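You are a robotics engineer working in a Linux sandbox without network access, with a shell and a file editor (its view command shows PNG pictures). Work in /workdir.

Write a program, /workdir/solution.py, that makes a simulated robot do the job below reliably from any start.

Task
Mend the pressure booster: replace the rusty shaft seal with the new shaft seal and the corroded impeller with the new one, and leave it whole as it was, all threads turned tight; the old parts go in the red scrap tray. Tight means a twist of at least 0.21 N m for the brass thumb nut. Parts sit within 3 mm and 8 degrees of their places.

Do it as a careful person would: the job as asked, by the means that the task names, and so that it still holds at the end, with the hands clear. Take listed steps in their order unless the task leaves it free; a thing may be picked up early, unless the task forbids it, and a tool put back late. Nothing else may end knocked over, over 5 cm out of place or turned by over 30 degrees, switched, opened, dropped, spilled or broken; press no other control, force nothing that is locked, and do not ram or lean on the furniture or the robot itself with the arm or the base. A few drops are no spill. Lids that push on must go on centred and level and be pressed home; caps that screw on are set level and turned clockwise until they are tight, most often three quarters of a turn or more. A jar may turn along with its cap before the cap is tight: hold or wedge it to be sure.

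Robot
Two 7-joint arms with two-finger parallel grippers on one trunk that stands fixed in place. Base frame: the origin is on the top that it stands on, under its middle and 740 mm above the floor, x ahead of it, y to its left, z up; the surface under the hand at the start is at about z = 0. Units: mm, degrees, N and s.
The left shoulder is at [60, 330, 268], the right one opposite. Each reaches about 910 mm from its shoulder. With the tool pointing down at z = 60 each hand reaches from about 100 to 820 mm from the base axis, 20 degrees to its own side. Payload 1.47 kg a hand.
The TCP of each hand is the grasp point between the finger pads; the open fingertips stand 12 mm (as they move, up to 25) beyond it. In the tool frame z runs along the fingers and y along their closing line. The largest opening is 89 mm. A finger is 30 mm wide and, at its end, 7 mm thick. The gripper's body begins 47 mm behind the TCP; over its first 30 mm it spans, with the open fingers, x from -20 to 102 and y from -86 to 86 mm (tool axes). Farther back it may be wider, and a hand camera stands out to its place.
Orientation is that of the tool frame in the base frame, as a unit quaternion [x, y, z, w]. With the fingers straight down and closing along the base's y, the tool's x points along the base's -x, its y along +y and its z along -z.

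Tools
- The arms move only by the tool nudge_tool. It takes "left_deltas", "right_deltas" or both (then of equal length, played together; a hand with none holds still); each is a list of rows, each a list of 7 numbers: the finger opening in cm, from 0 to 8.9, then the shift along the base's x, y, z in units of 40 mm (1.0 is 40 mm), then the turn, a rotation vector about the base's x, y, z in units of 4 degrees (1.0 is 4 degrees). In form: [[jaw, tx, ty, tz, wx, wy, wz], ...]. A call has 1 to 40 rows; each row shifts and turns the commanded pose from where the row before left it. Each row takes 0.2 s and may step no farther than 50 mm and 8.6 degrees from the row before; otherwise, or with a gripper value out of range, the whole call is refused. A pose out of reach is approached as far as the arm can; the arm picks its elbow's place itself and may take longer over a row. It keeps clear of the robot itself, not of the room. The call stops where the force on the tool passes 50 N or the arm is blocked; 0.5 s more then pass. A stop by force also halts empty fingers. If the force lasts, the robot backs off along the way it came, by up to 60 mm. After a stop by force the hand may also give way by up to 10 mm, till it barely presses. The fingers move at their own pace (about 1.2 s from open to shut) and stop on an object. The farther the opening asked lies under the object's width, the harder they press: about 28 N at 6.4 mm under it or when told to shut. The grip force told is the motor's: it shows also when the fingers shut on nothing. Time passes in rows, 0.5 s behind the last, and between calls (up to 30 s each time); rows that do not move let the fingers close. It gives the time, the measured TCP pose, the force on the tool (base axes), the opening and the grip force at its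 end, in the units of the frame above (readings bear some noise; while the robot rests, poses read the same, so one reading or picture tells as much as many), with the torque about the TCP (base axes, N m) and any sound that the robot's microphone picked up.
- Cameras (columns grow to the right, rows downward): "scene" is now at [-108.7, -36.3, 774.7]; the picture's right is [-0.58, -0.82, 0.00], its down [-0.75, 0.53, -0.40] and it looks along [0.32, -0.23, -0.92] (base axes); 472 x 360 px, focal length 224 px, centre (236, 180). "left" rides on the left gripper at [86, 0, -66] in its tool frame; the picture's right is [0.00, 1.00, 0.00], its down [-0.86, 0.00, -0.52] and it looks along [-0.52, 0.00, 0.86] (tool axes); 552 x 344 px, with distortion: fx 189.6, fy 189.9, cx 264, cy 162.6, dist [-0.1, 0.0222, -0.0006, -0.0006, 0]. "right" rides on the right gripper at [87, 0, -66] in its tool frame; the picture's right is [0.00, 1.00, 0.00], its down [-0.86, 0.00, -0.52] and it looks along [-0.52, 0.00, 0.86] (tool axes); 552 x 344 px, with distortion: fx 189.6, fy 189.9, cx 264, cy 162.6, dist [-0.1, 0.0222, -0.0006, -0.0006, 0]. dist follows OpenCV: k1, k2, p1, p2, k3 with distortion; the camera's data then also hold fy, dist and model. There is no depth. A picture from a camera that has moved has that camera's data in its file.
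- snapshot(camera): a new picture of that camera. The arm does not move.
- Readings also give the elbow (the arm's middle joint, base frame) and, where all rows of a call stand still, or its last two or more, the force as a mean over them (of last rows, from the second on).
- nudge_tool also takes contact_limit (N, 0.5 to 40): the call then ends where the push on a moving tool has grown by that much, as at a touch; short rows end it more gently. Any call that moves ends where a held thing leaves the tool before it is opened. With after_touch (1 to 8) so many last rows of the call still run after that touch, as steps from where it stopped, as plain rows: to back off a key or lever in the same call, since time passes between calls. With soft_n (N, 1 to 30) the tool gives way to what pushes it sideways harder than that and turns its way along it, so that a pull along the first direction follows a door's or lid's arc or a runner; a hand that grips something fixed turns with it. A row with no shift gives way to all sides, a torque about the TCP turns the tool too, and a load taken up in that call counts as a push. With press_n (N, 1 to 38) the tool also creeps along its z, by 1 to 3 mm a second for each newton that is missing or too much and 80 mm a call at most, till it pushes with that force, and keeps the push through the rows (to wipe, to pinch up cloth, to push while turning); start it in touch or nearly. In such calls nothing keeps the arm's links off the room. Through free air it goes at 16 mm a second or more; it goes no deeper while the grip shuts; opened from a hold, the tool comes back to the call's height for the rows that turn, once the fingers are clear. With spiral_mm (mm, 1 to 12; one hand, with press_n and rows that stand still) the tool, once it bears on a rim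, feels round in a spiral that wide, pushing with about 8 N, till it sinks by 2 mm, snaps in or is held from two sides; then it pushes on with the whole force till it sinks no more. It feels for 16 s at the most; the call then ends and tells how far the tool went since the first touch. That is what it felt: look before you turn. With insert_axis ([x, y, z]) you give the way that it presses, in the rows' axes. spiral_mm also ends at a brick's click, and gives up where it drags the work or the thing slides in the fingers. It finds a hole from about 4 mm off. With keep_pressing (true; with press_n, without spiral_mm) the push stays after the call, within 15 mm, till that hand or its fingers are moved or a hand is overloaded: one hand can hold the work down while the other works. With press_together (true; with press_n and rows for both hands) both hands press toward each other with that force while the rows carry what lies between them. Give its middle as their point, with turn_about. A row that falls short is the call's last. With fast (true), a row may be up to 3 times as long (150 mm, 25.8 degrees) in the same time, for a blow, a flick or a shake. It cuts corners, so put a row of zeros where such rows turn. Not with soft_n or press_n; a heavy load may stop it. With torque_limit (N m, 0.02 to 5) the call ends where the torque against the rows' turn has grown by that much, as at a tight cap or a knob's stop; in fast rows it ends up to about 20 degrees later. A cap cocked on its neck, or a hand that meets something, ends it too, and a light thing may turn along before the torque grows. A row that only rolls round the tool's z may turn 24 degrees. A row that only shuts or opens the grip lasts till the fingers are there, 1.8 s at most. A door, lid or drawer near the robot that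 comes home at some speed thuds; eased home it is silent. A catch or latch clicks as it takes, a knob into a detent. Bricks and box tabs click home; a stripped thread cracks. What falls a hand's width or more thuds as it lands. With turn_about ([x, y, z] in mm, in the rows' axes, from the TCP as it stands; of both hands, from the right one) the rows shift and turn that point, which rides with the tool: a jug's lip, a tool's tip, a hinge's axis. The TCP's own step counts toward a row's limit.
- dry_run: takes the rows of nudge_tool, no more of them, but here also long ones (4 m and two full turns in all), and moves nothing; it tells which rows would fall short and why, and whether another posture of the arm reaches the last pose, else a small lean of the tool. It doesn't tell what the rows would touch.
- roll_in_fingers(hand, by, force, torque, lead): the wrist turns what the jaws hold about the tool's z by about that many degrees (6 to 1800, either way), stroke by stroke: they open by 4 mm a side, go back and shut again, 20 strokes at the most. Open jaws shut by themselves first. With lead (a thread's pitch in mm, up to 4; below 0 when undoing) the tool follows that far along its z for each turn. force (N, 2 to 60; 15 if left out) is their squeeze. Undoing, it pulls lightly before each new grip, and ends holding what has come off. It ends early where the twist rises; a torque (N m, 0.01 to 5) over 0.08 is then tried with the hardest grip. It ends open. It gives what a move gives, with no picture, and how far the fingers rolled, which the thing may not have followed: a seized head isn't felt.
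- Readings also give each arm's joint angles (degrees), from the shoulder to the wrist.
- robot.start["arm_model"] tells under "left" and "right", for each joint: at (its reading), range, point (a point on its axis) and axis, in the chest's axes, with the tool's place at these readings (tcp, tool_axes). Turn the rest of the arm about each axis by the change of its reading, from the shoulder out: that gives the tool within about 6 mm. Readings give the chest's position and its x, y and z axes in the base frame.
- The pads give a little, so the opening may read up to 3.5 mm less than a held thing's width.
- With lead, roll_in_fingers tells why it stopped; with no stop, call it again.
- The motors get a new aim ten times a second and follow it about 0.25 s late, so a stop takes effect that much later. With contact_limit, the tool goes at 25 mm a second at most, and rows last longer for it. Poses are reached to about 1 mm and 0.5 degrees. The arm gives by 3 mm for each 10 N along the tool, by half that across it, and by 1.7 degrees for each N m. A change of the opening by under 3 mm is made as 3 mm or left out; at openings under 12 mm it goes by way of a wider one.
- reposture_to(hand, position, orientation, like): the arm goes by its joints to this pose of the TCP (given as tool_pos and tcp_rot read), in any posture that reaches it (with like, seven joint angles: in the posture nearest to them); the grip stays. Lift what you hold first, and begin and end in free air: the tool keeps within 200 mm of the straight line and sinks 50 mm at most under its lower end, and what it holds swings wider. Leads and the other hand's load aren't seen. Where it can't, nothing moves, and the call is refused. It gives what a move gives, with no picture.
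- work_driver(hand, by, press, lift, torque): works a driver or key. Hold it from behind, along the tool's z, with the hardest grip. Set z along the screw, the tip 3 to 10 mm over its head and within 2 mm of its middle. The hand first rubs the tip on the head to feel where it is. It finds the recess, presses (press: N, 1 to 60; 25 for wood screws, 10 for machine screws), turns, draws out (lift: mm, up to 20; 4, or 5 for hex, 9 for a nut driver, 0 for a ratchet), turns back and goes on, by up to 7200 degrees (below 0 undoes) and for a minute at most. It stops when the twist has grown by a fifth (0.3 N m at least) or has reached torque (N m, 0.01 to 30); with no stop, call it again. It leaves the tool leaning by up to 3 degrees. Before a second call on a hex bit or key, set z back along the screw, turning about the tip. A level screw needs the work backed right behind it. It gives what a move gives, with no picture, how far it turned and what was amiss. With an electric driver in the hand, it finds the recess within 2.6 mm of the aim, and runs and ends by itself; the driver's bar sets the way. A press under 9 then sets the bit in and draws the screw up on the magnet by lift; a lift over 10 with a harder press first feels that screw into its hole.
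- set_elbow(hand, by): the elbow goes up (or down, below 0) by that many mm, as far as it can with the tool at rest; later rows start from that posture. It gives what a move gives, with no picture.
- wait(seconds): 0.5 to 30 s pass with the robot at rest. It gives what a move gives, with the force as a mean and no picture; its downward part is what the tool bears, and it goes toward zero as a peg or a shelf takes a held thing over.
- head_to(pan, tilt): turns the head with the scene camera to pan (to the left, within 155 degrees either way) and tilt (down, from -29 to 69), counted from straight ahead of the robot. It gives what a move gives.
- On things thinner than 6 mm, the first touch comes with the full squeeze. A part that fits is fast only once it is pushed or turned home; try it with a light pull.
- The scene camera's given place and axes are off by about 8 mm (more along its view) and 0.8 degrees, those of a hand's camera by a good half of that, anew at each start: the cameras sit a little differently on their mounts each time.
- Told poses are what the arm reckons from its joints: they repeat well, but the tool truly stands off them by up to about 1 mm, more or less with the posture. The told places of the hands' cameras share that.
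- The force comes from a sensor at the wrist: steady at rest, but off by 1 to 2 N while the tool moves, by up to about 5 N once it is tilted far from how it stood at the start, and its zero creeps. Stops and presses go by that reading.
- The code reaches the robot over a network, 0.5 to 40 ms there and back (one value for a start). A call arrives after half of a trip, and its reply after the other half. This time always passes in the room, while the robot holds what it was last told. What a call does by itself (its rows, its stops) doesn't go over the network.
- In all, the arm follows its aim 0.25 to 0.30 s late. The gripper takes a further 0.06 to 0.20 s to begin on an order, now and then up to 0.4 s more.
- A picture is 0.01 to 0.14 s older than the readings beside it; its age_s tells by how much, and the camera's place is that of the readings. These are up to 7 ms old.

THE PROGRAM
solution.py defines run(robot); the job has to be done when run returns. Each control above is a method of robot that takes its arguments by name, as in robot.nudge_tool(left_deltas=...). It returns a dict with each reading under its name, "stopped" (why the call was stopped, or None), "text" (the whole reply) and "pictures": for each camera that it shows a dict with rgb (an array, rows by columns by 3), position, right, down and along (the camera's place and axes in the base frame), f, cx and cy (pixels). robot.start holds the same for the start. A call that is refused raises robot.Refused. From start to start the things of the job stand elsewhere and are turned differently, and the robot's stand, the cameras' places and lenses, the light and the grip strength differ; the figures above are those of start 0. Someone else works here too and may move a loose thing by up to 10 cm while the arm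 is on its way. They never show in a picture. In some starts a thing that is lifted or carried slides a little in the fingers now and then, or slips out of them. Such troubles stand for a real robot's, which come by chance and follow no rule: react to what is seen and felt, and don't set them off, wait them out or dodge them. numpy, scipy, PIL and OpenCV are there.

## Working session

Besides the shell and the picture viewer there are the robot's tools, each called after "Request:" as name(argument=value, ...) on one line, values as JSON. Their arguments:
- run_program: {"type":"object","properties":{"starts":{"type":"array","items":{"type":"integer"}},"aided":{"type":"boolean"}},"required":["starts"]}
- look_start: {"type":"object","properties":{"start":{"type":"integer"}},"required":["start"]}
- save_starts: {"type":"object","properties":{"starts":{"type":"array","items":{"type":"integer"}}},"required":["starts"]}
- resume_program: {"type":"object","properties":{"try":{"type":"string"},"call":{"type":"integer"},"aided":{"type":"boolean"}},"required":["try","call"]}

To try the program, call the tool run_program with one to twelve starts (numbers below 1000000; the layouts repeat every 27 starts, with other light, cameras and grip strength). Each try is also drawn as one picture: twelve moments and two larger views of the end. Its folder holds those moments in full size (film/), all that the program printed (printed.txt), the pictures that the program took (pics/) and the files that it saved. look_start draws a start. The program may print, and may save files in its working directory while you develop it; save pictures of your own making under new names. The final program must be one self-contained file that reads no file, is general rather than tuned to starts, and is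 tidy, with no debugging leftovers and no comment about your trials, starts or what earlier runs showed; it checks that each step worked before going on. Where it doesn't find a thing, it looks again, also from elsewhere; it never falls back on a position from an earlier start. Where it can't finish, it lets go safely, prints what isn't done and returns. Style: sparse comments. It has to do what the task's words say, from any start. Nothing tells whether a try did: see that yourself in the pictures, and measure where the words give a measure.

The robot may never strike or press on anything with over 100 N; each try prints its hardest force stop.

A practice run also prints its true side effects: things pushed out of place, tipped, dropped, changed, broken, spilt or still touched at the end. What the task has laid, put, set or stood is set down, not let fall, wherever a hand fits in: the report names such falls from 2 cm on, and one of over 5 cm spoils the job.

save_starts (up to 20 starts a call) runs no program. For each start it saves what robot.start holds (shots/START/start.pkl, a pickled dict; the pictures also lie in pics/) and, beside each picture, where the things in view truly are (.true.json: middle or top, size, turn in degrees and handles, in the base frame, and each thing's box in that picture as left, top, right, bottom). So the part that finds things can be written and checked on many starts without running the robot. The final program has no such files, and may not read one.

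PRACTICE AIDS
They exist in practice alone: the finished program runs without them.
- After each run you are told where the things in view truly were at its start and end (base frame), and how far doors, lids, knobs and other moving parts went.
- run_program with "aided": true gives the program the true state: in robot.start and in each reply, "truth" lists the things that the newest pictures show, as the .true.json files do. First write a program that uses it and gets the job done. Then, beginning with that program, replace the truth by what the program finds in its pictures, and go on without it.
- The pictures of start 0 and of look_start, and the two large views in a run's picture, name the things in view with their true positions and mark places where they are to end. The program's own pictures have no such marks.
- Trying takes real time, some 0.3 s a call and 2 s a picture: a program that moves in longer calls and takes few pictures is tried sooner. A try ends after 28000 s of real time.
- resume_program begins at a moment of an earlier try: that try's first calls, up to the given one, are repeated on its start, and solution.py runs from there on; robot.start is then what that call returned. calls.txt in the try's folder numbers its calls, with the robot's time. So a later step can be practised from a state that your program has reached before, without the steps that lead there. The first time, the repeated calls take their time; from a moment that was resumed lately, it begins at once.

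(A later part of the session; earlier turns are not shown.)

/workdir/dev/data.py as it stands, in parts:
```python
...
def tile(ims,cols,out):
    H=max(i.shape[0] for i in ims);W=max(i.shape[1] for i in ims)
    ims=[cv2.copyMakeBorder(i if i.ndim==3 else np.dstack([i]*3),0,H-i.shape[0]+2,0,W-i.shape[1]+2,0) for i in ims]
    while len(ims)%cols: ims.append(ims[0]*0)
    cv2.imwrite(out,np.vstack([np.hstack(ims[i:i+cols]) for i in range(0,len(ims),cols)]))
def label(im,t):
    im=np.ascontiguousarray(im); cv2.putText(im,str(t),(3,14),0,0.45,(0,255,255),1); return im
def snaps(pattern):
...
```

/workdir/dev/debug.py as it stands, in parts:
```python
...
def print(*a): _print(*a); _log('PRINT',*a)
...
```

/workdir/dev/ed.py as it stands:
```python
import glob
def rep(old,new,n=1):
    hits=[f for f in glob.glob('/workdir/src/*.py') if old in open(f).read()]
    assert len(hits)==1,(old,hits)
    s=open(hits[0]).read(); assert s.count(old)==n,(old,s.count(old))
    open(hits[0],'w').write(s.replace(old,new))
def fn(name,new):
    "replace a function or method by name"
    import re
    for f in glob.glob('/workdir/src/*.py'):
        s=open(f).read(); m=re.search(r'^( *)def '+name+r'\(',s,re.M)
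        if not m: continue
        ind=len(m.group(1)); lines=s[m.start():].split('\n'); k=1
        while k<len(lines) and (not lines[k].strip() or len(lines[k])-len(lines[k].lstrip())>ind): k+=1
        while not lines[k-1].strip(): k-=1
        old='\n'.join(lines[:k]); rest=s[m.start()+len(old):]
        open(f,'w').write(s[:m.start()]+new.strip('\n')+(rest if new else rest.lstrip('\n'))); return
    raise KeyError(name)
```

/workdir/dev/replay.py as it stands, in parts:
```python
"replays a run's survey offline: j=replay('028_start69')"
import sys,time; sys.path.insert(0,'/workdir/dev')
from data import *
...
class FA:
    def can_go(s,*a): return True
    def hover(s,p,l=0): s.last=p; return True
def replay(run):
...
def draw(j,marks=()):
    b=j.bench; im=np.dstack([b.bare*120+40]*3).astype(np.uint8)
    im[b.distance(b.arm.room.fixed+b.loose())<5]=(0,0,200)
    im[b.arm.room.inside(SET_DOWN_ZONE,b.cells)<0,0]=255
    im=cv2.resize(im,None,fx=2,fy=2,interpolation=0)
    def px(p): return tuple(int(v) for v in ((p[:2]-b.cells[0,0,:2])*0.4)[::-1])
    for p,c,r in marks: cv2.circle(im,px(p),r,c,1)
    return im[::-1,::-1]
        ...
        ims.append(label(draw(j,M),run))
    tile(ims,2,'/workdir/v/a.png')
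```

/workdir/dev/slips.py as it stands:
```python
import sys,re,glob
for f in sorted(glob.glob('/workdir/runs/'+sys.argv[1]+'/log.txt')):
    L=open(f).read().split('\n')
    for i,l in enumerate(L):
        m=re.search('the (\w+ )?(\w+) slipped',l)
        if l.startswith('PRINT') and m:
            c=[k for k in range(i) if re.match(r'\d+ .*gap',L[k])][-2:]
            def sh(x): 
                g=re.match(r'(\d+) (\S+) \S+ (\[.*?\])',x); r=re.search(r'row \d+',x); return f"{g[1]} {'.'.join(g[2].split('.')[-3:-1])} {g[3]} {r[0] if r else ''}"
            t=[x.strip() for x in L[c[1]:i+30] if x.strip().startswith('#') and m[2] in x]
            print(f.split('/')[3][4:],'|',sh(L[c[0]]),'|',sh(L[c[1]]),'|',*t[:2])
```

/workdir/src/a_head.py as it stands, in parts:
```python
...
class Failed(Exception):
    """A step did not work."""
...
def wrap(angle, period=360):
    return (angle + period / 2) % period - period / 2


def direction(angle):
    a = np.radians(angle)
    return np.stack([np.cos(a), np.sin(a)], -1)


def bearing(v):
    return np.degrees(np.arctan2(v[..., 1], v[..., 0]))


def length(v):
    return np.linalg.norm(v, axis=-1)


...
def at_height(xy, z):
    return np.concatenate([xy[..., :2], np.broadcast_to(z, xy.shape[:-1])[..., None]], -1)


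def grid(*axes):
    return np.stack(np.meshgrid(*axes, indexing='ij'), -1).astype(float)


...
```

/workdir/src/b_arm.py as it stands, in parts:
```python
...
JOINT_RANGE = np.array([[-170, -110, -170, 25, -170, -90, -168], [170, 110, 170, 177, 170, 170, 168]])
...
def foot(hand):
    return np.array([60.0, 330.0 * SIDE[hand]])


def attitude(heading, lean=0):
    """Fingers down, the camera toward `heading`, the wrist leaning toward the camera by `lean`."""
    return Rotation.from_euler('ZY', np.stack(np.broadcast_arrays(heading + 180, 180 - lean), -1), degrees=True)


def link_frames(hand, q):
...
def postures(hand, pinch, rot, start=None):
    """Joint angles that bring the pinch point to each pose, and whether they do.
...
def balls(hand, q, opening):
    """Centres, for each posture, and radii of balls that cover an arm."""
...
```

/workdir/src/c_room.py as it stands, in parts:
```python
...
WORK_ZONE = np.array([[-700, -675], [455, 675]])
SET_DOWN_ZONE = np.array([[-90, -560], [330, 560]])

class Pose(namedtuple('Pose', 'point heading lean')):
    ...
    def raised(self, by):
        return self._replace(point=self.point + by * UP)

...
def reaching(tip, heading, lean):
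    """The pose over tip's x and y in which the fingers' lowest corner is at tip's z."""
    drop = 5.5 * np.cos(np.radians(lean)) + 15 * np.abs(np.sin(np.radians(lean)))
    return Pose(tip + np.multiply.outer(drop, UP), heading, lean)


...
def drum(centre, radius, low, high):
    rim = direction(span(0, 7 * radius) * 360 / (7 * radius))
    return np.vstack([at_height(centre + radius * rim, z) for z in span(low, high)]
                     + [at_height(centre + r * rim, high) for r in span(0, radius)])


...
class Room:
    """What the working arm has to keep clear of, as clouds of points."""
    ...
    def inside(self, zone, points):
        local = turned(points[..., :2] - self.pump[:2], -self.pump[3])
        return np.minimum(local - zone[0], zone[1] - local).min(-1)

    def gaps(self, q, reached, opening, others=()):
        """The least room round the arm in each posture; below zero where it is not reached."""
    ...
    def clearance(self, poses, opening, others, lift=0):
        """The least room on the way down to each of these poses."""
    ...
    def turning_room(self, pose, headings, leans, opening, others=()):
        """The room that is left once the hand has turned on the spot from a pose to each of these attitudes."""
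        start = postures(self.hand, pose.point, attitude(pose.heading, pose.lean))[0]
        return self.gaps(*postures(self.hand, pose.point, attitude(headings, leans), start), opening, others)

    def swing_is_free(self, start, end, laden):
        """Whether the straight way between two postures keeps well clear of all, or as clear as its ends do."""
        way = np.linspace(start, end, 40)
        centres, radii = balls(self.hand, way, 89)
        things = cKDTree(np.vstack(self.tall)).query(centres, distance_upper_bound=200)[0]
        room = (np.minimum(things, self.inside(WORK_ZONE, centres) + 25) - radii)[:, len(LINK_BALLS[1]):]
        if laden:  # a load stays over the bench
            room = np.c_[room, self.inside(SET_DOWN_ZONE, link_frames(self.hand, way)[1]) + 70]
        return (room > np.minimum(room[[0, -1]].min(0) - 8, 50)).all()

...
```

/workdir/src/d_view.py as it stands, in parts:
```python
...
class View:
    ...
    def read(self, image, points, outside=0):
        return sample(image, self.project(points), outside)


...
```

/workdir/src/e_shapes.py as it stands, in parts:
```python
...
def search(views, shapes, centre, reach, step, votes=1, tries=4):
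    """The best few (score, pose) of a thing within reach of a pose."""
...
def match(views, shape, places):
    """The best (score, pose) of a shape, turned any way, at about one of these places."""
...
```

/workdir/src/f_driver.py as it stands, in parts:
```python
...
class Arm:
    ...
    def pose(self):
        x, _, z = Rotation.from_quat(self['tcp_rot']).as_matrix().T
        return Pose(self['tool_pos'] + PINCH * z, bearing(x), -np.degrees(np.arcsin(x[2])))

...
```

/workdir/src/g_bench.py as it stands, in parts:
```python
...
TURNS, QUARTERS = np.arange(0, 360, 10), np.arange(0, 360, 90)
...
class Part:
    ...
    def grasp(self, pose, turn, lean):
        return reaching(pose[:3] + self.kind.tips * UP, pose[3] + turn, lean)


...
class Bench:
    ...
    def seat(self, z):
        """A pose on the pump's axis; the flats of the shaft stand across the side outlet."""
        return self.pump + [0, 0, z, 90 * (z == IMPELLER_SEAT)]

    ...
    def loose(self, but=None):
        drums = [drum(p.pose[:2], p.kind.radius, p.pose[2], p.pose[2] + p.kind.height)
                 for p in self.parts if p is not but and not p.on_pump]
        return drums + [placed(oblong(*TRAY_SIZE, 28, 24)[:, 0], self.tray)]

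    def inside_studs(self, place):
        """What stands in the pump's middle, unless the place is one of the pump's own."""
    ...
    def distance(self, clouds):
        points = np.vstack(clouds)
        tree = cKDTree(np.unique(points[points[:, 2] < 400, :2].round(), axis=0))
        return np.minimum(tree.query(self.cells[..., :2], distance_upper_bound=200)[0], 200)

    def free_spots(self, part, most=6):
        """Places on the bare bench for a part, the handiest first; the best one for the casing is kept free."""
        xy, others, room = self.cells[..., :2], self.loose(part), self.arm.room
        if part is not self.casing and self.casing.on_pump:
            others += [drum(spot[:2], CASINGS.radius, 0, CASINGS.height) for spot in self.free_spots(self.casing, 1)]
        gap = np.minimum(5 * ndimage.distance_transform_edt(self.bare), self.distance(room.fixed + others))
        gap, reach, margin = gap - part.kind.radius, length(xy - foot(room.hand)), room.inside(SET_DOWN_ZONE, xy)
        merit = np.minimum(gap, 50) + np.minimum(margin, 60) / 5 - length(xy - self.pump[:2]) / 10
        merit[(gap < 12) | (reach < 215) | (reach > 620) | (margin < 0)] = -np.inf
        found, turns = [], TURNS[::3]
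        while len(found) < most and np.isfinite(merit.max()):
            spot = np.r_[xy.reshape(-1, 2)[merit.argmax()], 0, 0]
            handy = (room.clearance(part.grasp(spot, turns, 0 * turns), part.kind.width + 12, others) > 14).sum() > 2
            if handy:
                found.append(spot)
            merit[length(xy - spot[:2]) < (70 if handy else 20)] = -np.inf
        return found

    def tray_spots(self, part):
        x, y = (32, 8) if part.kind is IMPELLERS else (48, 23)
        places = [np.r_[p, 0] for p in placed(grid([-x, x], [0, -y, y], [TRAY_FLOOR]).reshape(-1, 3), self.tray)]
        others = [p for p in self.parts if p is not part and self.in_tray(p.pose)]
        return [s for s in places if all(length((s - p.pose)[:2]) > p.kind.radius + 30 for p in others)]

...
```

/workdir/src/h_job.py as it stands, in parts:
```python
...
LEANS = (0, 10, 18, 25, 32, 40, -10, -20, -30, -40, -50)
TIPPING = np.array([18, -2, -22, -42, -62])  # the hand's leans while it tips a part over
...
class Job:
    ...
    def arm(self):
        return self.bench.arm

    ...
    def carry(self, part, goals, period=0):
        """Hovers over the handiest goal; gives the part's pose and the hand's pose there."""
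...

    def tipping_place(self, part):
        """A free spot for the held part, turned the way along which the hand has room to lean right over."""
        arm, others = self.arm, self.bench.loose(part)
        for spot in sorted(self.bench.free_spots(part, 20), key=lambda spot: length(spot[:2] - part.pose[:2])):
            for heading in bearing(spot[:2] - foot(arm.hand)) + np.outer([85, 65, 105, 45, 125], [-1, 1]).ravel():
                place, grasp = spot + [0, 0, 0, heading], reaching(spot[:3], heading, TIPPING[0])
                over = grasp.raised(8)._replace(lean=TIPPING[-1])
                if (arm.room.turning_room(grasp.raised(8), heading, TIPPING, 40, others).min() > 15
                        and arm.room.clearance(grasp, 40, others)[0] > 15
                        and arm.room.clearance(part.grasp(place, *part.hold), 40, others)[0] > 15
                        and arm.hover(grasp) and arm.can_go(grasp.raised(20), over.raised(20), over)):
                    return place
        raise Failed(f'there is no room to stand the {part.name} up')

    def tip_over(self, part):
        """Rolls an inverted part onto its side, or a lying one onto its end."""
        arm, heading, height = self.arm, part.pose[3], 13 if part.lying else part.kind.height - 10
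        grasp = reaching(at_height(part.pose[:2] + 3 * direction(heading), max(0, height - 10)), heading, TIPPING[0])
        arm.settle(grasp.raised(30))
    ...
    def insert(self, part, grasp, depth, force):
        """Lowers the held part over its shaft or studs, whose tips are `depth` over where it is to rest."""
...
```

```bash
cd /workdir && sed -i "s/m=re.search('the/m=re.search(r'the/" dev/slips.py; python3 dev/slips.py '029*' | sed 's/brass thumb //g; s/, / /g' | cut -c1-230; ./at 029_start140 1 6 3 150; ./at 029_start138 1 6 3 150
```

```text
start116 | 146 pick.grip [147.8 80.1 173.8]  | 147 fetch.pick [147.7 80.2 215.8] row 12 | # corroded impeller [148 80 149] -91 0
start135 | 280 fetch.pick [290.0 3.8 34.6]  | 281 pick.rise [289.6 3.6 200.9] row 8 | # nut [354 20 11] 161 38
start136 | 132 hover.travel [348.2 -161.0 368.6]  | 135 put_aside.set_down [348.0 -159.6 207.1] row 7 | # booster casing [351 -161 40] -103 0
start138 | 225 fetch.pick [257.5 -126.9 39.7]  | 226 pick.rise [236.4 -164.1 288.6] row 10 | # new shaft seal [468 56 -322] 153 57 # new shaft seal [893 804 -721] 151 116
start139 | 261 fetch.pick [135.3 -59.3 42.5]  | 262 pick.rise [135.4 -59.2 265.1] row 10 | # new impeller [134 -57 11] 28 2 # new impeller [134 -57 10] 27 0
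start140 | 142 hover.travel [216.8 506.0 368.8]  | 145 put_aside.set_down [217.4 505.4 234.8] row 6 | # booster casing [76 451 53] -112 123 # booster casing [125 496 42] -23 143
start142 | 120 unscrew.touch [70.7 -218.7 214.7]  | 121 unscrew.rise [72.3 -201.6 283.3] row 3 | # nut [49 -57 14] -156 90 # nut [94 -74 8] -4 180
start142 | 153 pick.grip [98.1 -170.1 194.0]  | 154 take_up.pick [98.1 -170.1 223.6] row 8 | # booster casing [98 -170 152] -90 0
start69 | 86 hover.travel [164.2 -164.8 368.2]  | 87 hover.travel [227.8 -230.4 368.9]  | # nut [-41 -108 10] -103 22 # nut [-33 -106 8] 164 0
start69 | 179 pick.grip [152.0 -79.8 173.3]  | 180 fetch.pick [151.9 -80.0 205.0] row 9 | # corroded impeller [152 -80 149] 90 0
start69 | 443 fetch.pick [-27.6 -596.4 34.0]  | 444 pick.rise [-27.3 -595.1 124.3] row 5 |
start73 | 123 hover.travel [359.4 54.4 283.8]  | 126 unscrew.set_down [358.7 54.2 98.7] row 8 | # nut [357 55 8] -156 0
start73 | 199 pick.grip [145.7 174.2 150.3]  | 200 fetch.pick [145.5 173.5 205.7] row 15 | # rusty shaft seal [146 180 160] -78 11
start73 | 279 take_up.pick [173.4 392.0 46.4]  | 280 pick.rise [178.7 503.3 286.2] row 11 | # new impeller [168 471 17] -139 10 # new impeller [174 469 10] -110 0
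start73 | 423 fetch.pick [392.0 135.9 37.1]  | 424 pick.rise [406.2 110.0 207.5] row 8 | # nut [363 114 8] 93 180
139 pick.grip 381.0 [148.1 180.4 193.5] F [-0.1 0.5 0.2] Tz 0.00 gap 38.0
140 take_up.pick 385.7 [147.8 179.8 277.8] F [-0.3 0.4 -4.2] Tz 0.01 gap 38.0
 # booster casing [147 180 236] -90 0
141 pick.rise 387.3 [148.3 180.4 369.2] F [-0.1 0.6 -4.6] Tz 0.01 gap 38.0
 # booster casing [147 180 328] -90 1
142 attempt.take_off.put_aside.set_down.carry.hover.travel.swing_to 390.2 [216.8 506.0 368.8] F [0.0 0.2 -4.5] Tz 0.00 gap 38.0
 # booster casing [217 505 328] 10 0
144 attempt.take_off.put_aside.set_down.slide.look SNAP
 # booster casing [217 505 327] 10 0
 # corroded impeller [148 180 149] -90 0
 > slide casing -1.6 -0.1
145 put_aside.set_down 391.8 [217.4 505.4 234.8] F [0.2 0.3 0.1] Tz 0.01 gap 8.4 heard: thud STOP6 the held thing left the tool
 # booster casing [76 451 53] -112 123
PRINT While taking the casing off: the casing slipped out of the fingers.
146 recover.let_go 393.2 [217.4 505.3 234.9] F [-0.1 0.4 0.0] Tz 0.01 gap 35.9
 # booster casing [125 496 42] -23 143
147 let_go.rise 394.7 [217.0 505.6 368.7] F [0.3 0.2 -0.1] Tz 0.01 gap 35.9
148 attempt.recover.seek.look_from.travel.swing_to 397.8 [211.5 524.5 369.0] F [-0.3 0.1 -0.2] Tz 0.01 gap 35.9
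220 attempt.fit.fetch_upright.fetch.pick.look SNAP
 > search 1 130 1.94 [259.0 -123.8 0.0 1.0] 1.46 [248.4 -146.9 0.0 -1.0]
 > see new seal True [258.7 -123.9 0.0 1.0]
221 pick.settle 514.9 [254.8 -130.7 56.3] F [0.3 0.0 0.1] Tz 0.00 gap 38.9
222 pick.settle 515.7 [255.2 -130.4 55.8] F [0.1 -0.2 0.0] Tz 0.00 gap 38.9
223 fetch.pick 517.6 [257.3 -126.7 31.6] F [0.3 0.1 0.1] Tz 0.00 gap 38.9
224 pick.grip 519.2 [257.3 -126.6 31.7] F [-0.1 -0.2 0.0] Tz 0.00 gap 27.8
225 fetch.pick 520.4 [257.5 -126.9 39.7] F [0.3 -0.2 -0.4] Tz 0.01 gap 27.8
 # new shaft seal [259 -125 19] -175 0
226 pick.rise 522.9 [236.4 -164.1 288.6] F [0.3 -0.1 -0.3] Tz 0.00 gap 0.0 heard: thud STOP10 the held thing left the tool
 # new shaft seal [468 56 -322] 153 57
PRINT While fitting the new seal: the new seal slipped out of the fingers.
227 recover.let_go 524.2 [236.4 -164.1 288.8] F [0.2 -0.3 -0.1] Tz 0.00 gap 35.9 heard: thud thud
 # new shaft seal [893 804 -721] 151 116
228 let_go.rise 525.6 [229.7 -176.6 367.5] F [0.1 -0.1 0.0] Tz 0.00 gap 35.9
 # new shaft seal [1088 615 -726] -173 90
229 attempt.recover.seek.look_from.travel.swing_to 527.9 [257.5 -165.1 369.2] F [0.2 -0.4 -0.1] Tz 0.00 gap 35.9
 # new shaft seal [1086 615 -727] -173 90
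```

```bash
cd /workdir && cat > dev/scatter.py <<'E'
import sys,re,glob,json,numpy as np
for f in sorted(glob.glob('/workdir/runs/'+sys.argv[1]+'/log.txt')):
    L=open(f).read().split('\n')
    try: S=[json.loads(l) for l in open(f[:-7]+'snaps.jsonl')]
    except: continue
    for i,l in enumerate(L):
        m=re.search(r'the (\w+ )?(\w+) slipped',l)
        if l.startswith('PRINT') and m:
            c=[k for k in range(i) if re.match(r'\d+ .*gap',L[k])][-1]
            g=re.match(r'(\d+) (\S+) \S+ (\[.*?\])',L[c]); p=np.array(eval(g[3]))
            s=[s for s in S if s['n']<int(g[1])][-1]
            T=[re.search(r'(\[.*?\]) \S+ (\S+)',x) for x in L[c:i+40] if x.strip().startswith('#') and m[2] in x]
            if not T: continue
            d0,d1=(np.array(eval(t[1]))-p for t in (T[0],T[-1]))
            a=(np.degrees(np.arctan2(d0[1],d0[0]))-s['hand'][1]+180)%360-180
            print(f"{f.split('/')[3]:14}{m[2]:9}{g[2].split('.')[-2]:10} z {p[2]:4.0f} lean {s['hand'][2]:3.0f} first {np.hypot(*d0[:2]):4.0f} dir {a:5.0f} last {np.hypot(*d1[:2]):4.0f} tilt {T[-1][2]}")
E
python3 dev/scatter.py '0*' | sort -k2,2 -k5,5n
```

```text
028_start73   casing   set_down   z  134 lean  -0 first  118 dir   172 last  118 tilt 0
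028_start73   casing   rise       z  368 lean  18 first  245 dir   -30 last  246 tilt 137
027_start83   impeller rise       z  146 lean  -0 first    5 dir   118 last    5 tilt 0
025_start73   impeller rise       z  161 lean   0 first    3 dir    96 last    3 tilt 0
025_start69   impeller pick       z  204 lean   0 first    2 dir    90 last    2 tilt 0
029_start69   impeller pick       z  205 lean  -0 first    0 dir    76 last    0 tilt 0
027_start88   impeller rise       z  268 lean  18 first   16 dir  -175 last   16 tilt 0
029_start73   impeller rise       z  286 lean  32 first   34 dir   163 last   35 tilt 0
025_start69   impeller rise       z  368 lean   0 first    0 dir   -54 last    1 tilt 0
025_start73   nut      set_down   z   40 lean   0 first   41 dir     0 last   41 tilt 180
027_start88   nut      tip_over   z   53 lean -62 first    4 dir  -145 last   14 tilt 180
029_start73   nut      set_down   z   99 lean  -0 first    2 dir  -161 last    2 tilt 0
025_start58   nut      rise       z  161 lean  10 first   20 dir  -176 last  314 tilt 180
029_start73   nut      rise       z  208 lean  10 first   43 dir  -125 last   43 tilt 180
025_start78   nut      rise       z  319 lean  -0 first   31 dir   152 last  435 tilt 180
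025_start58   nut      travel     z  368 lean  -0 first   50 dir    29 last   50 tilt 180
029_start69   nut      travel     z  369 lean   0 first  295 dir    73 last  289 tilt 0
025_start58   nut      travel     z  389 lean  -0 first  178 dir  -108 last  222 tilt 180
029_start73   seal     pick       z  206 lean  10 first    7 dir    86 last    7 tilt 11
028_start78   seal     travel     z  328 lean   0 first  113 dir    43 last  112 tilt 90
027_start88   seal     travel     z  370 lean  -0 first  239 dir     8 last  253 tilt 180
029_start136  casing   set_down   z  207 lean  -0 first    3 dir   -59 last    3 tilt 0
029_start142  casing   pick       z  224 lean   0 first    0 dir   -57 last    0 tilt 0
029_start140  casing   set_down   z  235 lean  -0 first  152 dir   155 last   93 tilt 143
029_start116  impeller pick       z  216 lean  -0 first    0 dir    10 last    0 tilt 0
029_start139  impeller rise       z  265 lean   0 first    3 dir  -177 last    3 tilt 0
027_start116  nut      tip_over   z   52 lean  -0 first    8 dir    49 last    8 tilt 90
029_start135  nut      rise       z  201 lean  -0 first   66 dir   -45 last   66 tilt 38
029_start142  nut      rise       z  283 lean   0 first  146 dir    21 last  129 tilt 180
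028_start116  nut      rise       z  284 lean   0 first  180 dir  -135 last  384 tilt 0
029_start138  seal     rise       z  289 lean  10 first  320 dir   165 last 1153 tilt 90
```

```bash
cd /workdir && ./at 029_start142 3 3 1 150; ./at 029_start69 4 12 0 190; cat > /tmp/t.py <<'E'
import sys; sys.path.insert(0,'/workdir/dev')
from replay import *
j=replay('029_start142'); b=j.bench; nut=b.nuts[0]; nut.pose=np.array([94,-74,0,0.])
b.new_seal.pose=b.seat(117); b.new_impeller.pose=b.seat(139)
for l in LEANS+(50,60):
    g=nut.grasp(nut.pose,TURNS,np.full(36,l)); print(l,b.arm.room.clearance(g,39,b.loose(nut)+b.inside_studs(nut.pose)))
E
python3 /tmp/t.py
```

```text
411 press_home.touch 899.1 [70.6 -114.6 204.0] F [0.7 -1.5 1.3] Tz -0.02 gap 14.1 STOP12 touch; the commanded pose now lies on the row's line as far a
412 press_home.rise 900.8 [70.4 -115.1 369.3] F [0.1 -1.1 0.5] Tz -0.02 gap 14.1
413 fetch.pick 902.3 [70.4 -115.0 369.2] F [0.0 -1.2 0.4] Tz -0.02 gap 39.1
 > approach nut False (84 18)
 > free_spots casing [293.0 -234.4]
 > free_spots nut [208.0 60.6] [153.0 115.6] [203.0 -9.4] [278.0 -464.4] [208.0 160.6] [223.0 -514.4]
414 take_up.pick 903.5 [70.4 -115.0 369.2] F [0.0 -1.2 0.4] Tz -0.01 gap 39.1
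 > approach nut False (84 18)
PRINT While screwing the nuts on: there is no room for the hand at the nut.
415 recover.let_go 905.7 [70.4 -115.0 369.2] F [0.2 -1.3 0.4] Tz -0.01 gap 39.1
468 attempt.recover.seek.examine.look_closely.look SNAP
 > match 3 0 1.75 [10.6 -609.8 0.0 4.0]
 > match 3 360 1.31 [11.1 -612.3 0.0 216.0]
 > seek nut [10.6 -609.8 0.0 4.0] False
469 pick.rise 956.2 [9.7 -609.6 368.9] F [0.0 0.7 0.5] Tz 0.02 gap 36.0
470 fetch.pick 957.5 [9.7 -609.5 368.8] F [0.1 0.6 0.3] Tz 0.01 gap 38.9
471 attempt.screw_on.fetch_upright.fetch.pick.approach.hover.travel.swing_to 960.3 [11.0 -609.9 368.5] F [0.2 0.7 0.7] Tz 0.02 gap 38.9
 > approach nut True (260 0)
473 fetch.pick 962.9 [10.6 -609.5 81.9] F [0.3 0.6 0.7] Tz 0.03 gap 38.9
474 attempt.screw_on.fetch_upright.fetch.pick.look SNAP
 > search 1 130 1.84 [10.0 -612.3 0.0 1.0]
 > see nut True [9.5 -612.9 0.0 -9.4]
475 pick.settle 963.9 [9.3 -613.3 49.1] F [0.2 0.5 0.8] Tz 0.02 gap 38.9
476 fetch.pick 965.6 [9.3 -612.6 26.1] F [0.1 0.8 0.5] Tz 0.02 gap 38.9
477 pick.grip 967.2 [9.3 -612.6 26.1] F [0.3 0.6 1.0] Tz 0.02 gap 27.6
 # nut [10 -610 8] -46 180
478 fetch.pick 968.3 [9.3 -612.7 33.7] F [0.1 0.7 0.1] Tz 0.01 gap 27.6
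 # nut [10 -610 15] -46 180
479 pick.rise 970.9 [9.7 -612.4 284.9] F [0.3 0.6 -0.1] Tz 0.02 gap 27.6
 # nut [10 -610 266] -46 180
480 attempt.screw_on.fetch_upright.holds_inverted.look SNAP
 > holds_inverted True
 > free_spots casing [192.3 -525.5]
 > free_spots nut [232.3 44.5] [37.3 -565.5] [-27.7 -595.5] [87.3 -615.5] [-117.7 -620.5]
PRINT While screwing the nuts on: there is no room to stand the nut up.
 > free_spots casing [192.3 -525.5]
 > free_spots nut [232.3 44.5] [37.3 -565.5] [-27.7 -595.5] [87.3 -615.5] [-117.7 -620.5]
0 [-18. -18. -18. -18. -20. -19. -14. -15. -15. -14. -17. -16. -16. -17. -21. -19. -18. -18. -18. -18. -18. -18. -20. -19. -17. -16.  -1.  -1. -16. -16. -16. -17. -21. -19. -18. -18.]
10 [-18. -19. -20. -16. -13. -10.  -6.  -6.  -6.  -7. -16. -16. -16. -17. -18. -16. -18. -20. -18. -20. -22. -23. -21. -13.  -2.  -1.  -1.  -1.  -9.  -8. -15. -19. -19. -21. -20. -18.]
18 [-18. -20. -13.  -8. -13. -14. -16. -16. -17. -16. -13. -10. -17. -17. -17. -16. -16. -16. -20. -19. -24. -30. -29.  -1. -39.  -1.  -1.  -1.  -1.  -1.  -6. -27. -27. -21. -20. -19.]
25 [-22. -13.  -7.  -2.  -6. -13. -17. -21. -23. -23. -28. -21. -23. -23. -24. -47. -44. -45. -18. -19. -24. -24. -29.  -1.  -1. -11.  -1. -12.  -1.  -1. -37. -32. -29. -23. -23. -22.]
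32 [-16.  -8.  -2.  -2.  -3.  -9. -13. -20. -25. -29. -43. -38. -28. -28. -36. -50. -54. -39. -15. -19. -26. -29. -24.  -1.  -1.  -1.  -1.  -1.  -1.  -1. -35. -33. -29. -28. -29. -21.]
40 [-11.  -2.  -2.  -3.  -3.  -1. -12. -16. -24. -36. -42. -38. -29. -30. -53. -53. -54. -34. -15. -14. -21. -31. -24.  -1.  -1.  -1.  -1.  -1. -10.  -1.  -1. -32. -27. -28. -26. -17.]
-10 [-18. -20. -22. -23. -21. -13.  -2.  -1.  -2.  -7.  -9.  -8. -15. -19. -19. -21. -20. -18. -18. -19. -20. -16. -15. -14. -15.  -1.  -1.  -1. -17. -18. -17. -12. -14. -14. -18. -20.]
-20 [-21. -19. -23. -30. -30. -33.  -1.  -1.  -1.  -1.  -1. -40. -37. -30. -28. -21. -20. -21. -19. -18. -14.  -5. -12. -14.  -1.  -1.  -1.  -1.  -1. -19. -18. -20. -18. -18. -38. -33.]
-30 [-15. -20. -26. -27. -25.  -1.  -1.  -1.  -1.  -1.  -1.  -1. -37. -33. -30. -26. -27. -22. -18. -10.  -2.  -2.  -3. -11.  -1.  -1.  -1.  -1.  -1. -44. -27. -26. -31. -49. -53. -41.]
-40 [-15. -14. -21. -31. -24.  -1.  -1.  -1.  -1.  -1. -10.  -1.  -1. -32. -27. -28. -26. -17. -11.  -2.  -2.  -3.  -3.  -1.  -1.  -1.  -1.  -1.  -1. -38. -25. -30. -53. -53. -54. -34.]
-50 [-15. -11. -17. -23. -26.  -1.  -1.  -1.  -1. -36. -22.  -1.  -1. -37. -30. -29. -21. -16.  -6.  -3.  -3.  -3.  -5. -18.  -1.  -1.  -1.  -1.  -1. -50. -30. -41. -56. -56. -54. -30.]
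50 [-13. -13. -13. -13. -13. -18. -13. -13. -21. -46. -41. -50. -37. -41. -56. -56. -54. -30. -15. -13. -17. -23. -26.  -1.  -1.  -1. -37. -36. -22.  -1.  -1. -37. -30. -29. -21. -16.]
60 [-33. -33. -33. -33. -33. -33. -33. -33. -33. -45. -47. -52. -33. -42. -54. -54. -49. -33. -33. -33. -33. -33. -33.  -1.  -1. -17. -16. -17.  -3.  -1. -37. -33. -33. -33. -33. -33.]
```

```bash
cd /workdir && cat > /tmp/e.py <<'E'
import sys; sys.path.insert(0,'/workdir/dev')
from ed import *
rep("def free_spots(self, part, most=6):","def free_spots(self, part, most=6, apart=70):")
rep("if part is not self.casing and self.casing.on_pump:","if part is not self.casing and self.casing.on_pump and self.old_impeller.on_pump:")
rep("(70 if handy else 20)","(apart if handy else 20)")
rep("self.bench.free_spots(part, 20)","self.bench.free_spots(part, 60, 40)")
E
python3 /tmp/e.py; cat > dev/tip_test.py <<'E'
import sys; sys.path.insert(0,'/workdir/dev')
from replay import *
from multiprocessing import Pool
R={int(d.split('start')[1][:-12])%27:d.split('/')[3] for d in sorted(glob.glob('/workdir/runs/0[23]*/snaps.jsonl'))}
def f(k):
    try:
        j=replay(R[k]); b=j.bench; out=[]
        for part in b.nuts+[b.casing]:
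            part.hold=0,0; F=b.free_spots(part); part.pose=j.carry(part,F)[0]; out.append(f'{len(F)}{part.pose[:2]}')
        t=time.time(); s=b.new_seal; s.hold=0,0
        out+=[j.tipping_place(s),'%.0fs'%(time.time()-t)]
    except Exception as e: return k,R[k],repr(e)
    return k,*out
with Pool(2) as P:
    for r in P.imap(f,[int(a) for a in sys.argv[1:]] or sorted(R)): print(*r)
E
python3 dev/tip_test.py
```

```text
0 6[289.   4.] 6[309. -66.] 6[259. 164.] 2[ 349. -196.] [ 449. -456.    0.   87.] 7s
1 6[273. 105.] 6[ 298. -290.] 6[283. -15.] 5[ 348. -160.] [ 438. -415.    0.   92.] 6s
2 6[309. 161.] 6[289.  71.] 6[259.  -4.] 6[114. 586.] [269. 521.   0. 107.] 4s
3 6[-113.  144.] 6[147. -26.] 6[-148.  204.] 6[137. 674.] [ 192.  -86.    0. -177.] 2s
4 6[242. -35.] 6[ 217. -130.] 6[-103.  140.] 4[ 77. 625.] [-158.  485.    0.   80.] 3s
5 6[302. 146.] 6[282.  66.] 6[232.   6.] 6[217. 506.] [ 77. 651.   0. -18.] 8s
6 6[148. 129.] 6[ 283. -236.] 6[ 358. -246.] 3[ 353. -111.] [ 468. -436.    0.   70.] 6s
7 6[208.  61.] 6[153. 116.] 6[208.  -4.] 4[ 293. -234.] [ 428. -479.    0.   83.] 5s
8 6[279. 430.] 6[294. 525.] 6[214. 530.] 4[344.   0.] [139. 555.   0. -14.] 3s
10 6[243.  36.] 6[158.  81.] 6[228. 116.] 5[ 348. -194.] [ 228. -509.    0. -132.] 6s
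11 6[188. -14.] 6[258.  21.] 6[188.  66.] 6[ 293. -254.] [ 383. -464.    0.   82.] 6s
15 029_start69 Failed('there is no room to stand the new seal up')
16 6[107. 110.] 6[227. -55.] 6[182. 140.] 6[ 292. -255.] [ 202. -535.    0. -140.] 4s
17 6[303. 137.] 6[243.  32.] 6[318.  57.] 6[143. 557.] [ 203.  -13.    0. -132.] 3s
18 025_start72 Failed('there is no room to stand the new seal up')
19 6[344. 204.] 6[389. 139.] 6[359.  54.] 6[239. -21.] [139. 574.   0. -13.] 5s
23 6[304. 266.] 6[234.  36.] 6[299. 366.] 6[349. 101.] [274. 441.   0. -58.] 2s
24 6[182.   4.] 6[ -73. -121.] 6[242. -36.] 6[ 102. -566.] [212.  59.   0. 154.] 2s
```

```bash
cd /workdir && cat > /tmp/t.py <<'E'
import sys; sys.path.insert(0,'/workdir/dev')
from replay import *
from multiprocessing import Pool
def f(run):
    j=replay(run); b=j.bench; M=[]; room=b.arm.room
    for part in b.nuts+[b.casing]:
        part.hold=0,0; part.pose=j.carry(part,b.free_spots(part))[0]
    s=b.new_seal; others=b.loose(s); D=b.distance(room.fixed+others)
    for i in range(0,200,8):
      for k in range(0,260,8):
        p=b.cells[i,k]*[1,1,0]
        if D[i,k]<30 or not 200<length(p[:2]-foot(room.hand))<680 or room.inside(np.array([[-170,-640],[420,640]]),p)<0: continue
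        for a in range(-125,126,21):
            h=bearing(p[:2]-foot(room.hand))+a; g=reaching(p,h,18)
            if room.turning_room(g.raised(8),h,TIPPING,40,others).min()>15:
                M.append((p+at_height(-14*direction(h),0),(0,255,0) if room.clearance(g,40,others)[0]>15 else (0,255,255),1))
        M.append((p,(0,0,0),1))
    return label(draw(j,M),run)
with Pool(2) as P: tile(P.map(f,['025_start72','029_start69']),2,'/workdir/v/a.png')
E
time python3 /tmp/t.py
```

```text
real	0m42.655s
user	1m22.576s
sys	0m0.314s
```

View /workdir/v/a.png

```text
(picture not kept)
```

```bash
cd /workdir && cat > /tmp/t.py <<'E'
import sys; sys.path.insert(0,'/workdir/dev')
from replay import *
room=Room('left',np.array([500,330,0,180.]),(np.array([[[0,-900,0]]]),np.array([30]))); room.fixed=[drum((60,330),66,0,320)]; room.inside=lambda z,p:np.full(p.shape[:-1],999.)
for T in ([18,-2,-22,-42,-62],[30,10,-10,-30,-48]):
  print(T, list(range(0,170,15)))
  for r in (230,280,330,380,450,520,600):
    p=np.array([60+r,330,0.]); out=[]
    for h in range(0,170,15):
        g=reaching(p,h,T[0]).raised(8); st=postures('left',g.point,attitude(h,T[0]))[0]
        q,ok=postures('left',g.point,attitude(h,np.array(T)),st)
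        bad=np.flatnonzero(((q<JOINT_RANGE[0])|(q>JOINT_RANGE[1])).any(0))+1
        out.append('%5s'%('%.0f'%room.gaps(q,ok,40).min() if ok.all() else 'j'+''.join(map(str,bad))))
    print(r,*out)
E
python3 /tmp/t.py
```

```text
[18, -2, -22, -42, -62] [0, 15, 30, 45, 60, 75, 90, 105, 120, 135, 150, 165]
230   j46   j46    j4    j4    j4    j4    11    11   j47   j47   j47   j47
280   j46   j46    j4    j4    20    j7    j7    j7    j7    j7    j7    j7
330   j46    j4    j7    j7    j7    j7    20    20    20    20    j7    j7
380    j6    j7    j7    j7    20    20    20    20    20    20    20    20
450    18    20    20    j7    20    20    20    20    20    20    20    20
520    18    20    20    20    20    20    20    20    20     j     j   j47
600    18    20    20    20    20    20    20    20    j4    j4    j4   j24
[30, 10, -10, -30, -48] [0, 15, 30, 45, 60, 75, 90, 105, 120, 135, 150, 165]
230   j46   j46    j4    j4    j4    j4    17    10    j4   j47   j24   j24
280   j46   j46    j4    j4    32    32    j7    j7    j7    j7    j7  j467
330    j4    j4    32    32    32    32    32    32    32    j7    j7   j47
380     8     j    32    32    32    32    32    32    32    32    32    32
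450    32    32    32    32    32    32    32    32    32    32    32    32
520    32    32    32    32    32    32    32    32    32    32    32     j
600     j    j4    j4    32    32    32    32    32    j4    j4    j4   j47
```

```bash
cd /workdir && cat > /tmp/t.py <<'E'
import sys; sys.path.insert(0,'/workdir/dev')
from replay import *
from multiprocessing import Pool
def f(run):
    j=replay(run); b=j.bench; out=[run]; room=b.arm.room
    for part in b.nuts+[b.casing]:
        part.hold=0,0; part.pose=j.carry(part,b.free_spots(part))[0]
    s=b.new_seal; others=b.loose(s); D=b.distance(room.fixed+others)
    for T in ([18,-22,-62],[30,-10,-48],[35,-3,-41]):
      R=[]; T=np.array(T)
      for i in range(0,200,9):
        for k in range(0,260,9):
          p=b.cells[i,k]*[1,1,0]
          if D[i,k]<30 or not b.bare[i,k] or not 220<length(p[:2]-foot(room.hand))<640 or room.inside(np.array([[-140,-600],[400,600]]),p)<0: continue
          for a in range(-130,131,20):
            h=bearing(p[:2]-foot(room.hand))+a; g=reaching(p,h,T[0])
            r=room.turning_room(g.raised(8),h,T,40,others).min()
            if r>8: R.append((min(r,room.clearance(g,40,others)[0]),room.inside(SET_DOWN_ZONE,p)>0))
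      R=np.array(R).reshape(-1,2); out+=[T,[(int((R[:,0]>t).sum()),int(R[R[:,0]>t,1].sum())) for t in (15,8)]]
    return out
with Pool(2) as P:
    for r in P.map(f,['025_start72','029_start69']): print(*r)
E
time python3 /tmp/t.py
```

```text
025_start72 [ 18 -22 -62] [(1, 0), (6, 5)] [ 30 -10 -48] [(0, 0), (8, 7)] [ 35  -3 -41] [(0, 0), (9, 8)]
029_start69 [ 18 -22 -62] [(2, 0), (3, 0)] [ 30 -10 -48] [(0, 0), (13, 1)] [ 35  -3 -41] [(0, 0), (14, 0)]
real	1m11.970s
user	2m9.935s
sys	0m0.605s
```

```bash
cd /workdir && cat > /tmp/t.py <<'E'
import sys; sys.path.insert(0,'/workdir/dev')
from replay import *
def why(room,q,ok,others):
    if not ok.all(): return 'j'+''.join(map(str,np.flatnonzero(((q<JOINT_RANGE[0])|(q>JOINT_RANGE[1])).any(0))+1))
    c,r=balls(room.hand,q,40); P=np.vstack(room.fixed+others); d,i=cKDTree(P).query(c); d[:,:4]=999
    A=np.array([room.inside(WORK_ZONE,c),d,np.where(r>17,c[...,2],999)])-r; k,n,m=np.unravel_index(A.argmin(),A.shape)
    return f"{A.min():.0f} {['zone',P[i[n,m]],'bench'][k]} l{n} b{m}"
for run,ps in (('025_start72',[(230,-20),(400,50),(120,720)]),('029_start69',[(120,-640),(280,-330)])):
    j=replay(run); b=j.bench; room=b.arm.room
    for part in b.nuts+[b.casing]:
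        part.hold=0,0; part.pose=j.carry(part,b.free_spots(part))[0]
    others=b.loose(b.new_seal); print(run,b.pump,b.tray,*[p.pose[:2] for p in b.parts]); T=np.array([30,-10,-48])
    for p in ps:
        p=np.r_[p,0.]; out=[]
        for a in range(-135,136,30):
            h=bearing(p[:2]-foot(room.hand))+a; g=reaching(p,h,T[0]).raised(8); st=postures(room.hand,g.point,attitude(h,T[0]))[0]
            out.append(f'{wrap(h):.0f}: '+why(room,*postures(room.hand,g.point,attitude(h,T),st),others))
        print(p,*out,sep=' | ')
E
python3 /tmp/t.py
```

```text
025_start72 [147. 180.   0.   0.] [ 231. -183.    0.   13.] [312. 220.] [237.  15.] [147. -20.] [122. 625.] [147. 180.] [147. 180.] [292. 111.] [196. 364.]
[230. -20.   0.] | 161: -3 [245.   4.  15.] l2 b21 | -169: -3 [232.   2.  15.] l2 b21 | -139: 1 [224.  12.  15.] l2 b23 | -109: 4 [ 195. -130.   28.] l0 b42 | -79: -19 [208. 178. 180.] l2 b18 | -49: -36 [118. 122. 180.] l2 b18 | -19: -4 [ 81.  26. 112.] l2 b19 | 11: -2 [232.   2.  15.] l0 b29 | 41: -6 [  68. -196.  232.] l2 b17 | 71: 1 [ 122. -239.  237.] l2 b17
[400.  50.   0.] | -174: -58 zone l2 b17 | -144: -19 zone l2 b17 | -114: -8 [357. -55.  42.] l0 b42 | -84: -2 [402. -55.  42.] l0 b42 | -54: -37 [208. 183. 165.] l2 b16 | -24: -39 [208. 183. 165.] l2 b16 | 6: 2 [497.  60.  42.] l0 b42 | 36: -10 [497. 120.  42.] l0 b42 | 66: -3 [462. 155.  42.] l0 b42 | 96: 5 [372. -10.  42.] l2 b34
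[120. 720.   0.] | -54: -84 zone l2 b17 | -24: -14 [104. 698.  51.] l1 b24 | 6: -13 [140. 698.  51.] l0 b24 | 36: -19 [ 68. 677.  80.] l2 b38 | 66: -43 zone l0 b17 | 96: -55 zone l0 b17 | 126: -27 zone l0 b17 | 156: -21 [166. 667.  80.] l2 b36 | -174: -16 [166. 686.  58.] l2 b34 | -144: -38 zone l2 b17
029_start69 [152. -81.   0. 180.] [143. 147.   0.  10.] [232.  44.] [ -28. -596.] [  67. -586.] [ 222. -591.] [152. -81.] [152. -81.] [ 185. -274.] [271. -76.]
[ 120. -640.    0.] | 146: j7 | 176: -22 [ 183. -646.   80.] l2 b38 | -154: -20 [ 163. -585.   80.] l2 b27 | -124: -50 zone l0 b17 | -94: j14 | -64: j4 | -34: -12 zone l0 b17 | -4: -13 [ 149. -605.   73.] l0 b34 | 26: -24 zone l2 b17 | 56: j7
[ 280. -330.    0.] | -135: j47 | -105: 20 [ 120. -302.  320.] l1 b15 | -75: j4 | -45: j4 | -15: j4 | 15: j4 | 45: j4 | 75: j4 | 105: 20 [ 120. -358.  320.] l1 b15 | 135: j47
```

```bash
cd /workdir && cat > /tmp/e.py <<'E'
import sys; sys.path.insert(0,'/workdir/dev')
from ed import *
rep("SET_DOWN_ZONE = np.array([[-90, -560], [330, 560]])","SET_DOWN_ZONE = np.array([[-140, -600], [390, 600]])")
rep("link_frames(self.hand, way)[1]) + 70]","link_frames(self.hand, way)[1]) + 20]")
rep("np.minimum(margin, 60) / 5","np.minimum(margin, 110) / 3")
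rep("(margin < 0)]","(margin < part.kind.radius / 1.5)]")
fn('tipping_place','''
    def tipping_place(self, part):
        """A free spot for the held part, turned the way along which the hand has room to lean right over."""
        arm, others, choices = self.arm, self.bench.loose(part), []
        for spot in self.bench.free_spots(part, 150, 35):
            headings = bearing(spot[:2] - foot(arm.hand)) + np.arange(-135, 136, 15)
            turns, leans = grid(headings, TIPPING).reshape(-1, 2).T
            gaps = arm.room.turning_room(reaching(spot[:3], turns, TIPPING[0]).raised(8), turns, leans, 40, others)
            choices += zip(gaps.reshape(len(headings), -1).min(1), spot + np.outer(headings, [0, 0, 0, 1]))
        choices.sort(key=lambda choice: length((choice[1] - part.pose)[:2]) / 100 - min(choice[0], 16))
        for gap, place in choices:
            grasp = reaching(place[:3], place[3], TIPPING[0])
            over = grasp.raised(8)._replace(lean=TIPPING[-1])
            if (gap > 7 and all(arm.room.clearance(pose, 40, others) > 7 for pose in (grasp, part.grasp(place, *part.hold)))
                    and arm.hover(grasp) and arm.can_go(grasp.raised(20), over.raised(20), over)):
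                return place
        raise Failed(f'there is no room to stand the {part.name} up')
''')
E
python3 /tmp/e.py; python3 - <<'E'
s=open('/workdir/dev/tip_test.py').read()
a=s.index("        t=time.time()"); b=s.index("    except")
s=s[:a]+'''        for s in (b.new_seal,b.nuts[0]):
            t=time.time(); s.hold=0,0
            try: p=j.tipping_place(s); g=reaching(p[:3],p[3],TIPPING[0]); out+=[p,round(min(b.arm.room.clearance(g,40,b.loose(s))[0],b.arm.room.turning_room(g.raised(8),p[3],TIPPING,40,b.loose(s)).min())),'%.0fs'%(time.time()-t)]
            except Failed: out+=['NONE']
            for q in (b.new_seal,b.new_impeller,b.casing): q.pose=b.seat(117)
            b.old_impeller.pose=b.tray_spots(b.old_impeller)[0]
'''+s[b:]
open('/workdir/dev/tip_test.py','w').write(s)
E
time python3 dev/tip_test.py
```

```text
0 6[289.   4.] 6[309. -66.] 6[259. 164.] 2[ 349. -196.] [ 464. -376.    0.   69.] 11 6s [289.   9.   0. -79.] 19 7s
1 6[273. 105.] 6[ 298. -290.] 6[283. -15.] 6[ 348. -160.] [ 293. -370.    0.   80.] 10 7s [ 333. -115.    0.  128.] 15 8s
2 6[309. 161.] 6[289.  71.] 6[259.  -4.] 6[119. 591.] [309. 296.   0. -83.] 17 7s [309. 161.   0. -79.] 17 8s
3 6[-113.  144.] 6[147. -26.] 6[-148.  204.] 6[147. 669.] [ 227.  -81.    0. -158.] 9 5s [-188.  454.    0.   93.] 20 6s
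4 6[ 217. -130.] 6[-103.  140.] 6[247. -35.] 4[ 77. 620.] [ 282. -100.    0. -153.] 12 5s [ 217. -130.    0. -206.] 20 6s
5 6[302. 146.] 6[282.  66.] 6[232.   6.] 6[217. 506.] [ 187.  -44.    0. -146.] 8 7s [307. 181.   0. -91.] 20 8s
6 6[148. 129.] 6[ 283. -236.] 6[ 358. -246.] 4[ 353. -111.] [ 433. -416.    0.   92.] 18 7s [313. -86.   0. 134.] 19 8s
7 6[208.  61.] 6[153. 116.] 6[208.  -4.] 6[ 293. -234.] [ 408. -439.    0.  103.] 13 6s [ 258. -189.    0.  110.] 13 7s
8 6[279. 430.] 6[294. 525.] 6[214. 530.] 4[344.   0.] [249. 480.   0. -51.] 15 4s [279. 430.   0. 100.] 18 5s
10 6[243.  36.] 6[158.  81.] 6[228. 116.] 5[ 348. -194.] [ 288. -404.    0.   72.] 10 6s [243.  36.   0. 123.] 20 7s
11 6[188. -14.] 6[258.  21.] 6[188.  66.] 6[ 293. -254.] [ 448. -399.    0.   80.] 14 8s [ 258. -169.    0.  129.] 10 9s
15 6[ 277. -216.] 6[277.  49.] 6[  12. -571.] 4[ 207. -591.] NONE [ 282. -181.    0.   94.] 15 5s
16 6[107. 110.] 6[227. -55.] 6[182. 140.] 6[ 292. -255.] [ 252. -495.    0.   34.] 11 7s [ 437. -365.    0.   85.] 20 8s
17 6[303. 137.] 6[243.  32.] 6[318.  57.] 6[143. 557.] [ 163.   -8.    0. -133.] 8 7s [313. 172.   0. -77.] 20 8s
18 6[312. 220.] 6[237.  15.] 6[147. -20.] 5[122. 625.] [ 177.  -70.    0. -164.] 11 5s [372. 185.   0.  50.] 15 6s
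19 6[344. 204.] 6[389. 139.] 6[359.  54.] 6[239. -21.] [ 99. 574.   0.  -9.] 18 5s [304.  39.   0.  40.] 18 7s
23 6[304. 266.] 6[234.  36.] 6[299. 366.] 6[349. 101.] [274. 441.   0. -63.] 20 7s [299. 301.   0. -97.] 16 8s
24 6[182.   4.] 6[ -73. -121.] 6[252. -31.] 6[ 102. -566.] [282. -86.   0. -57.] 15 5s [217.  -1.   0. -40.] 20 6s
real	3m58.768s
user	7m49.381s
sys	0m2.124s
```

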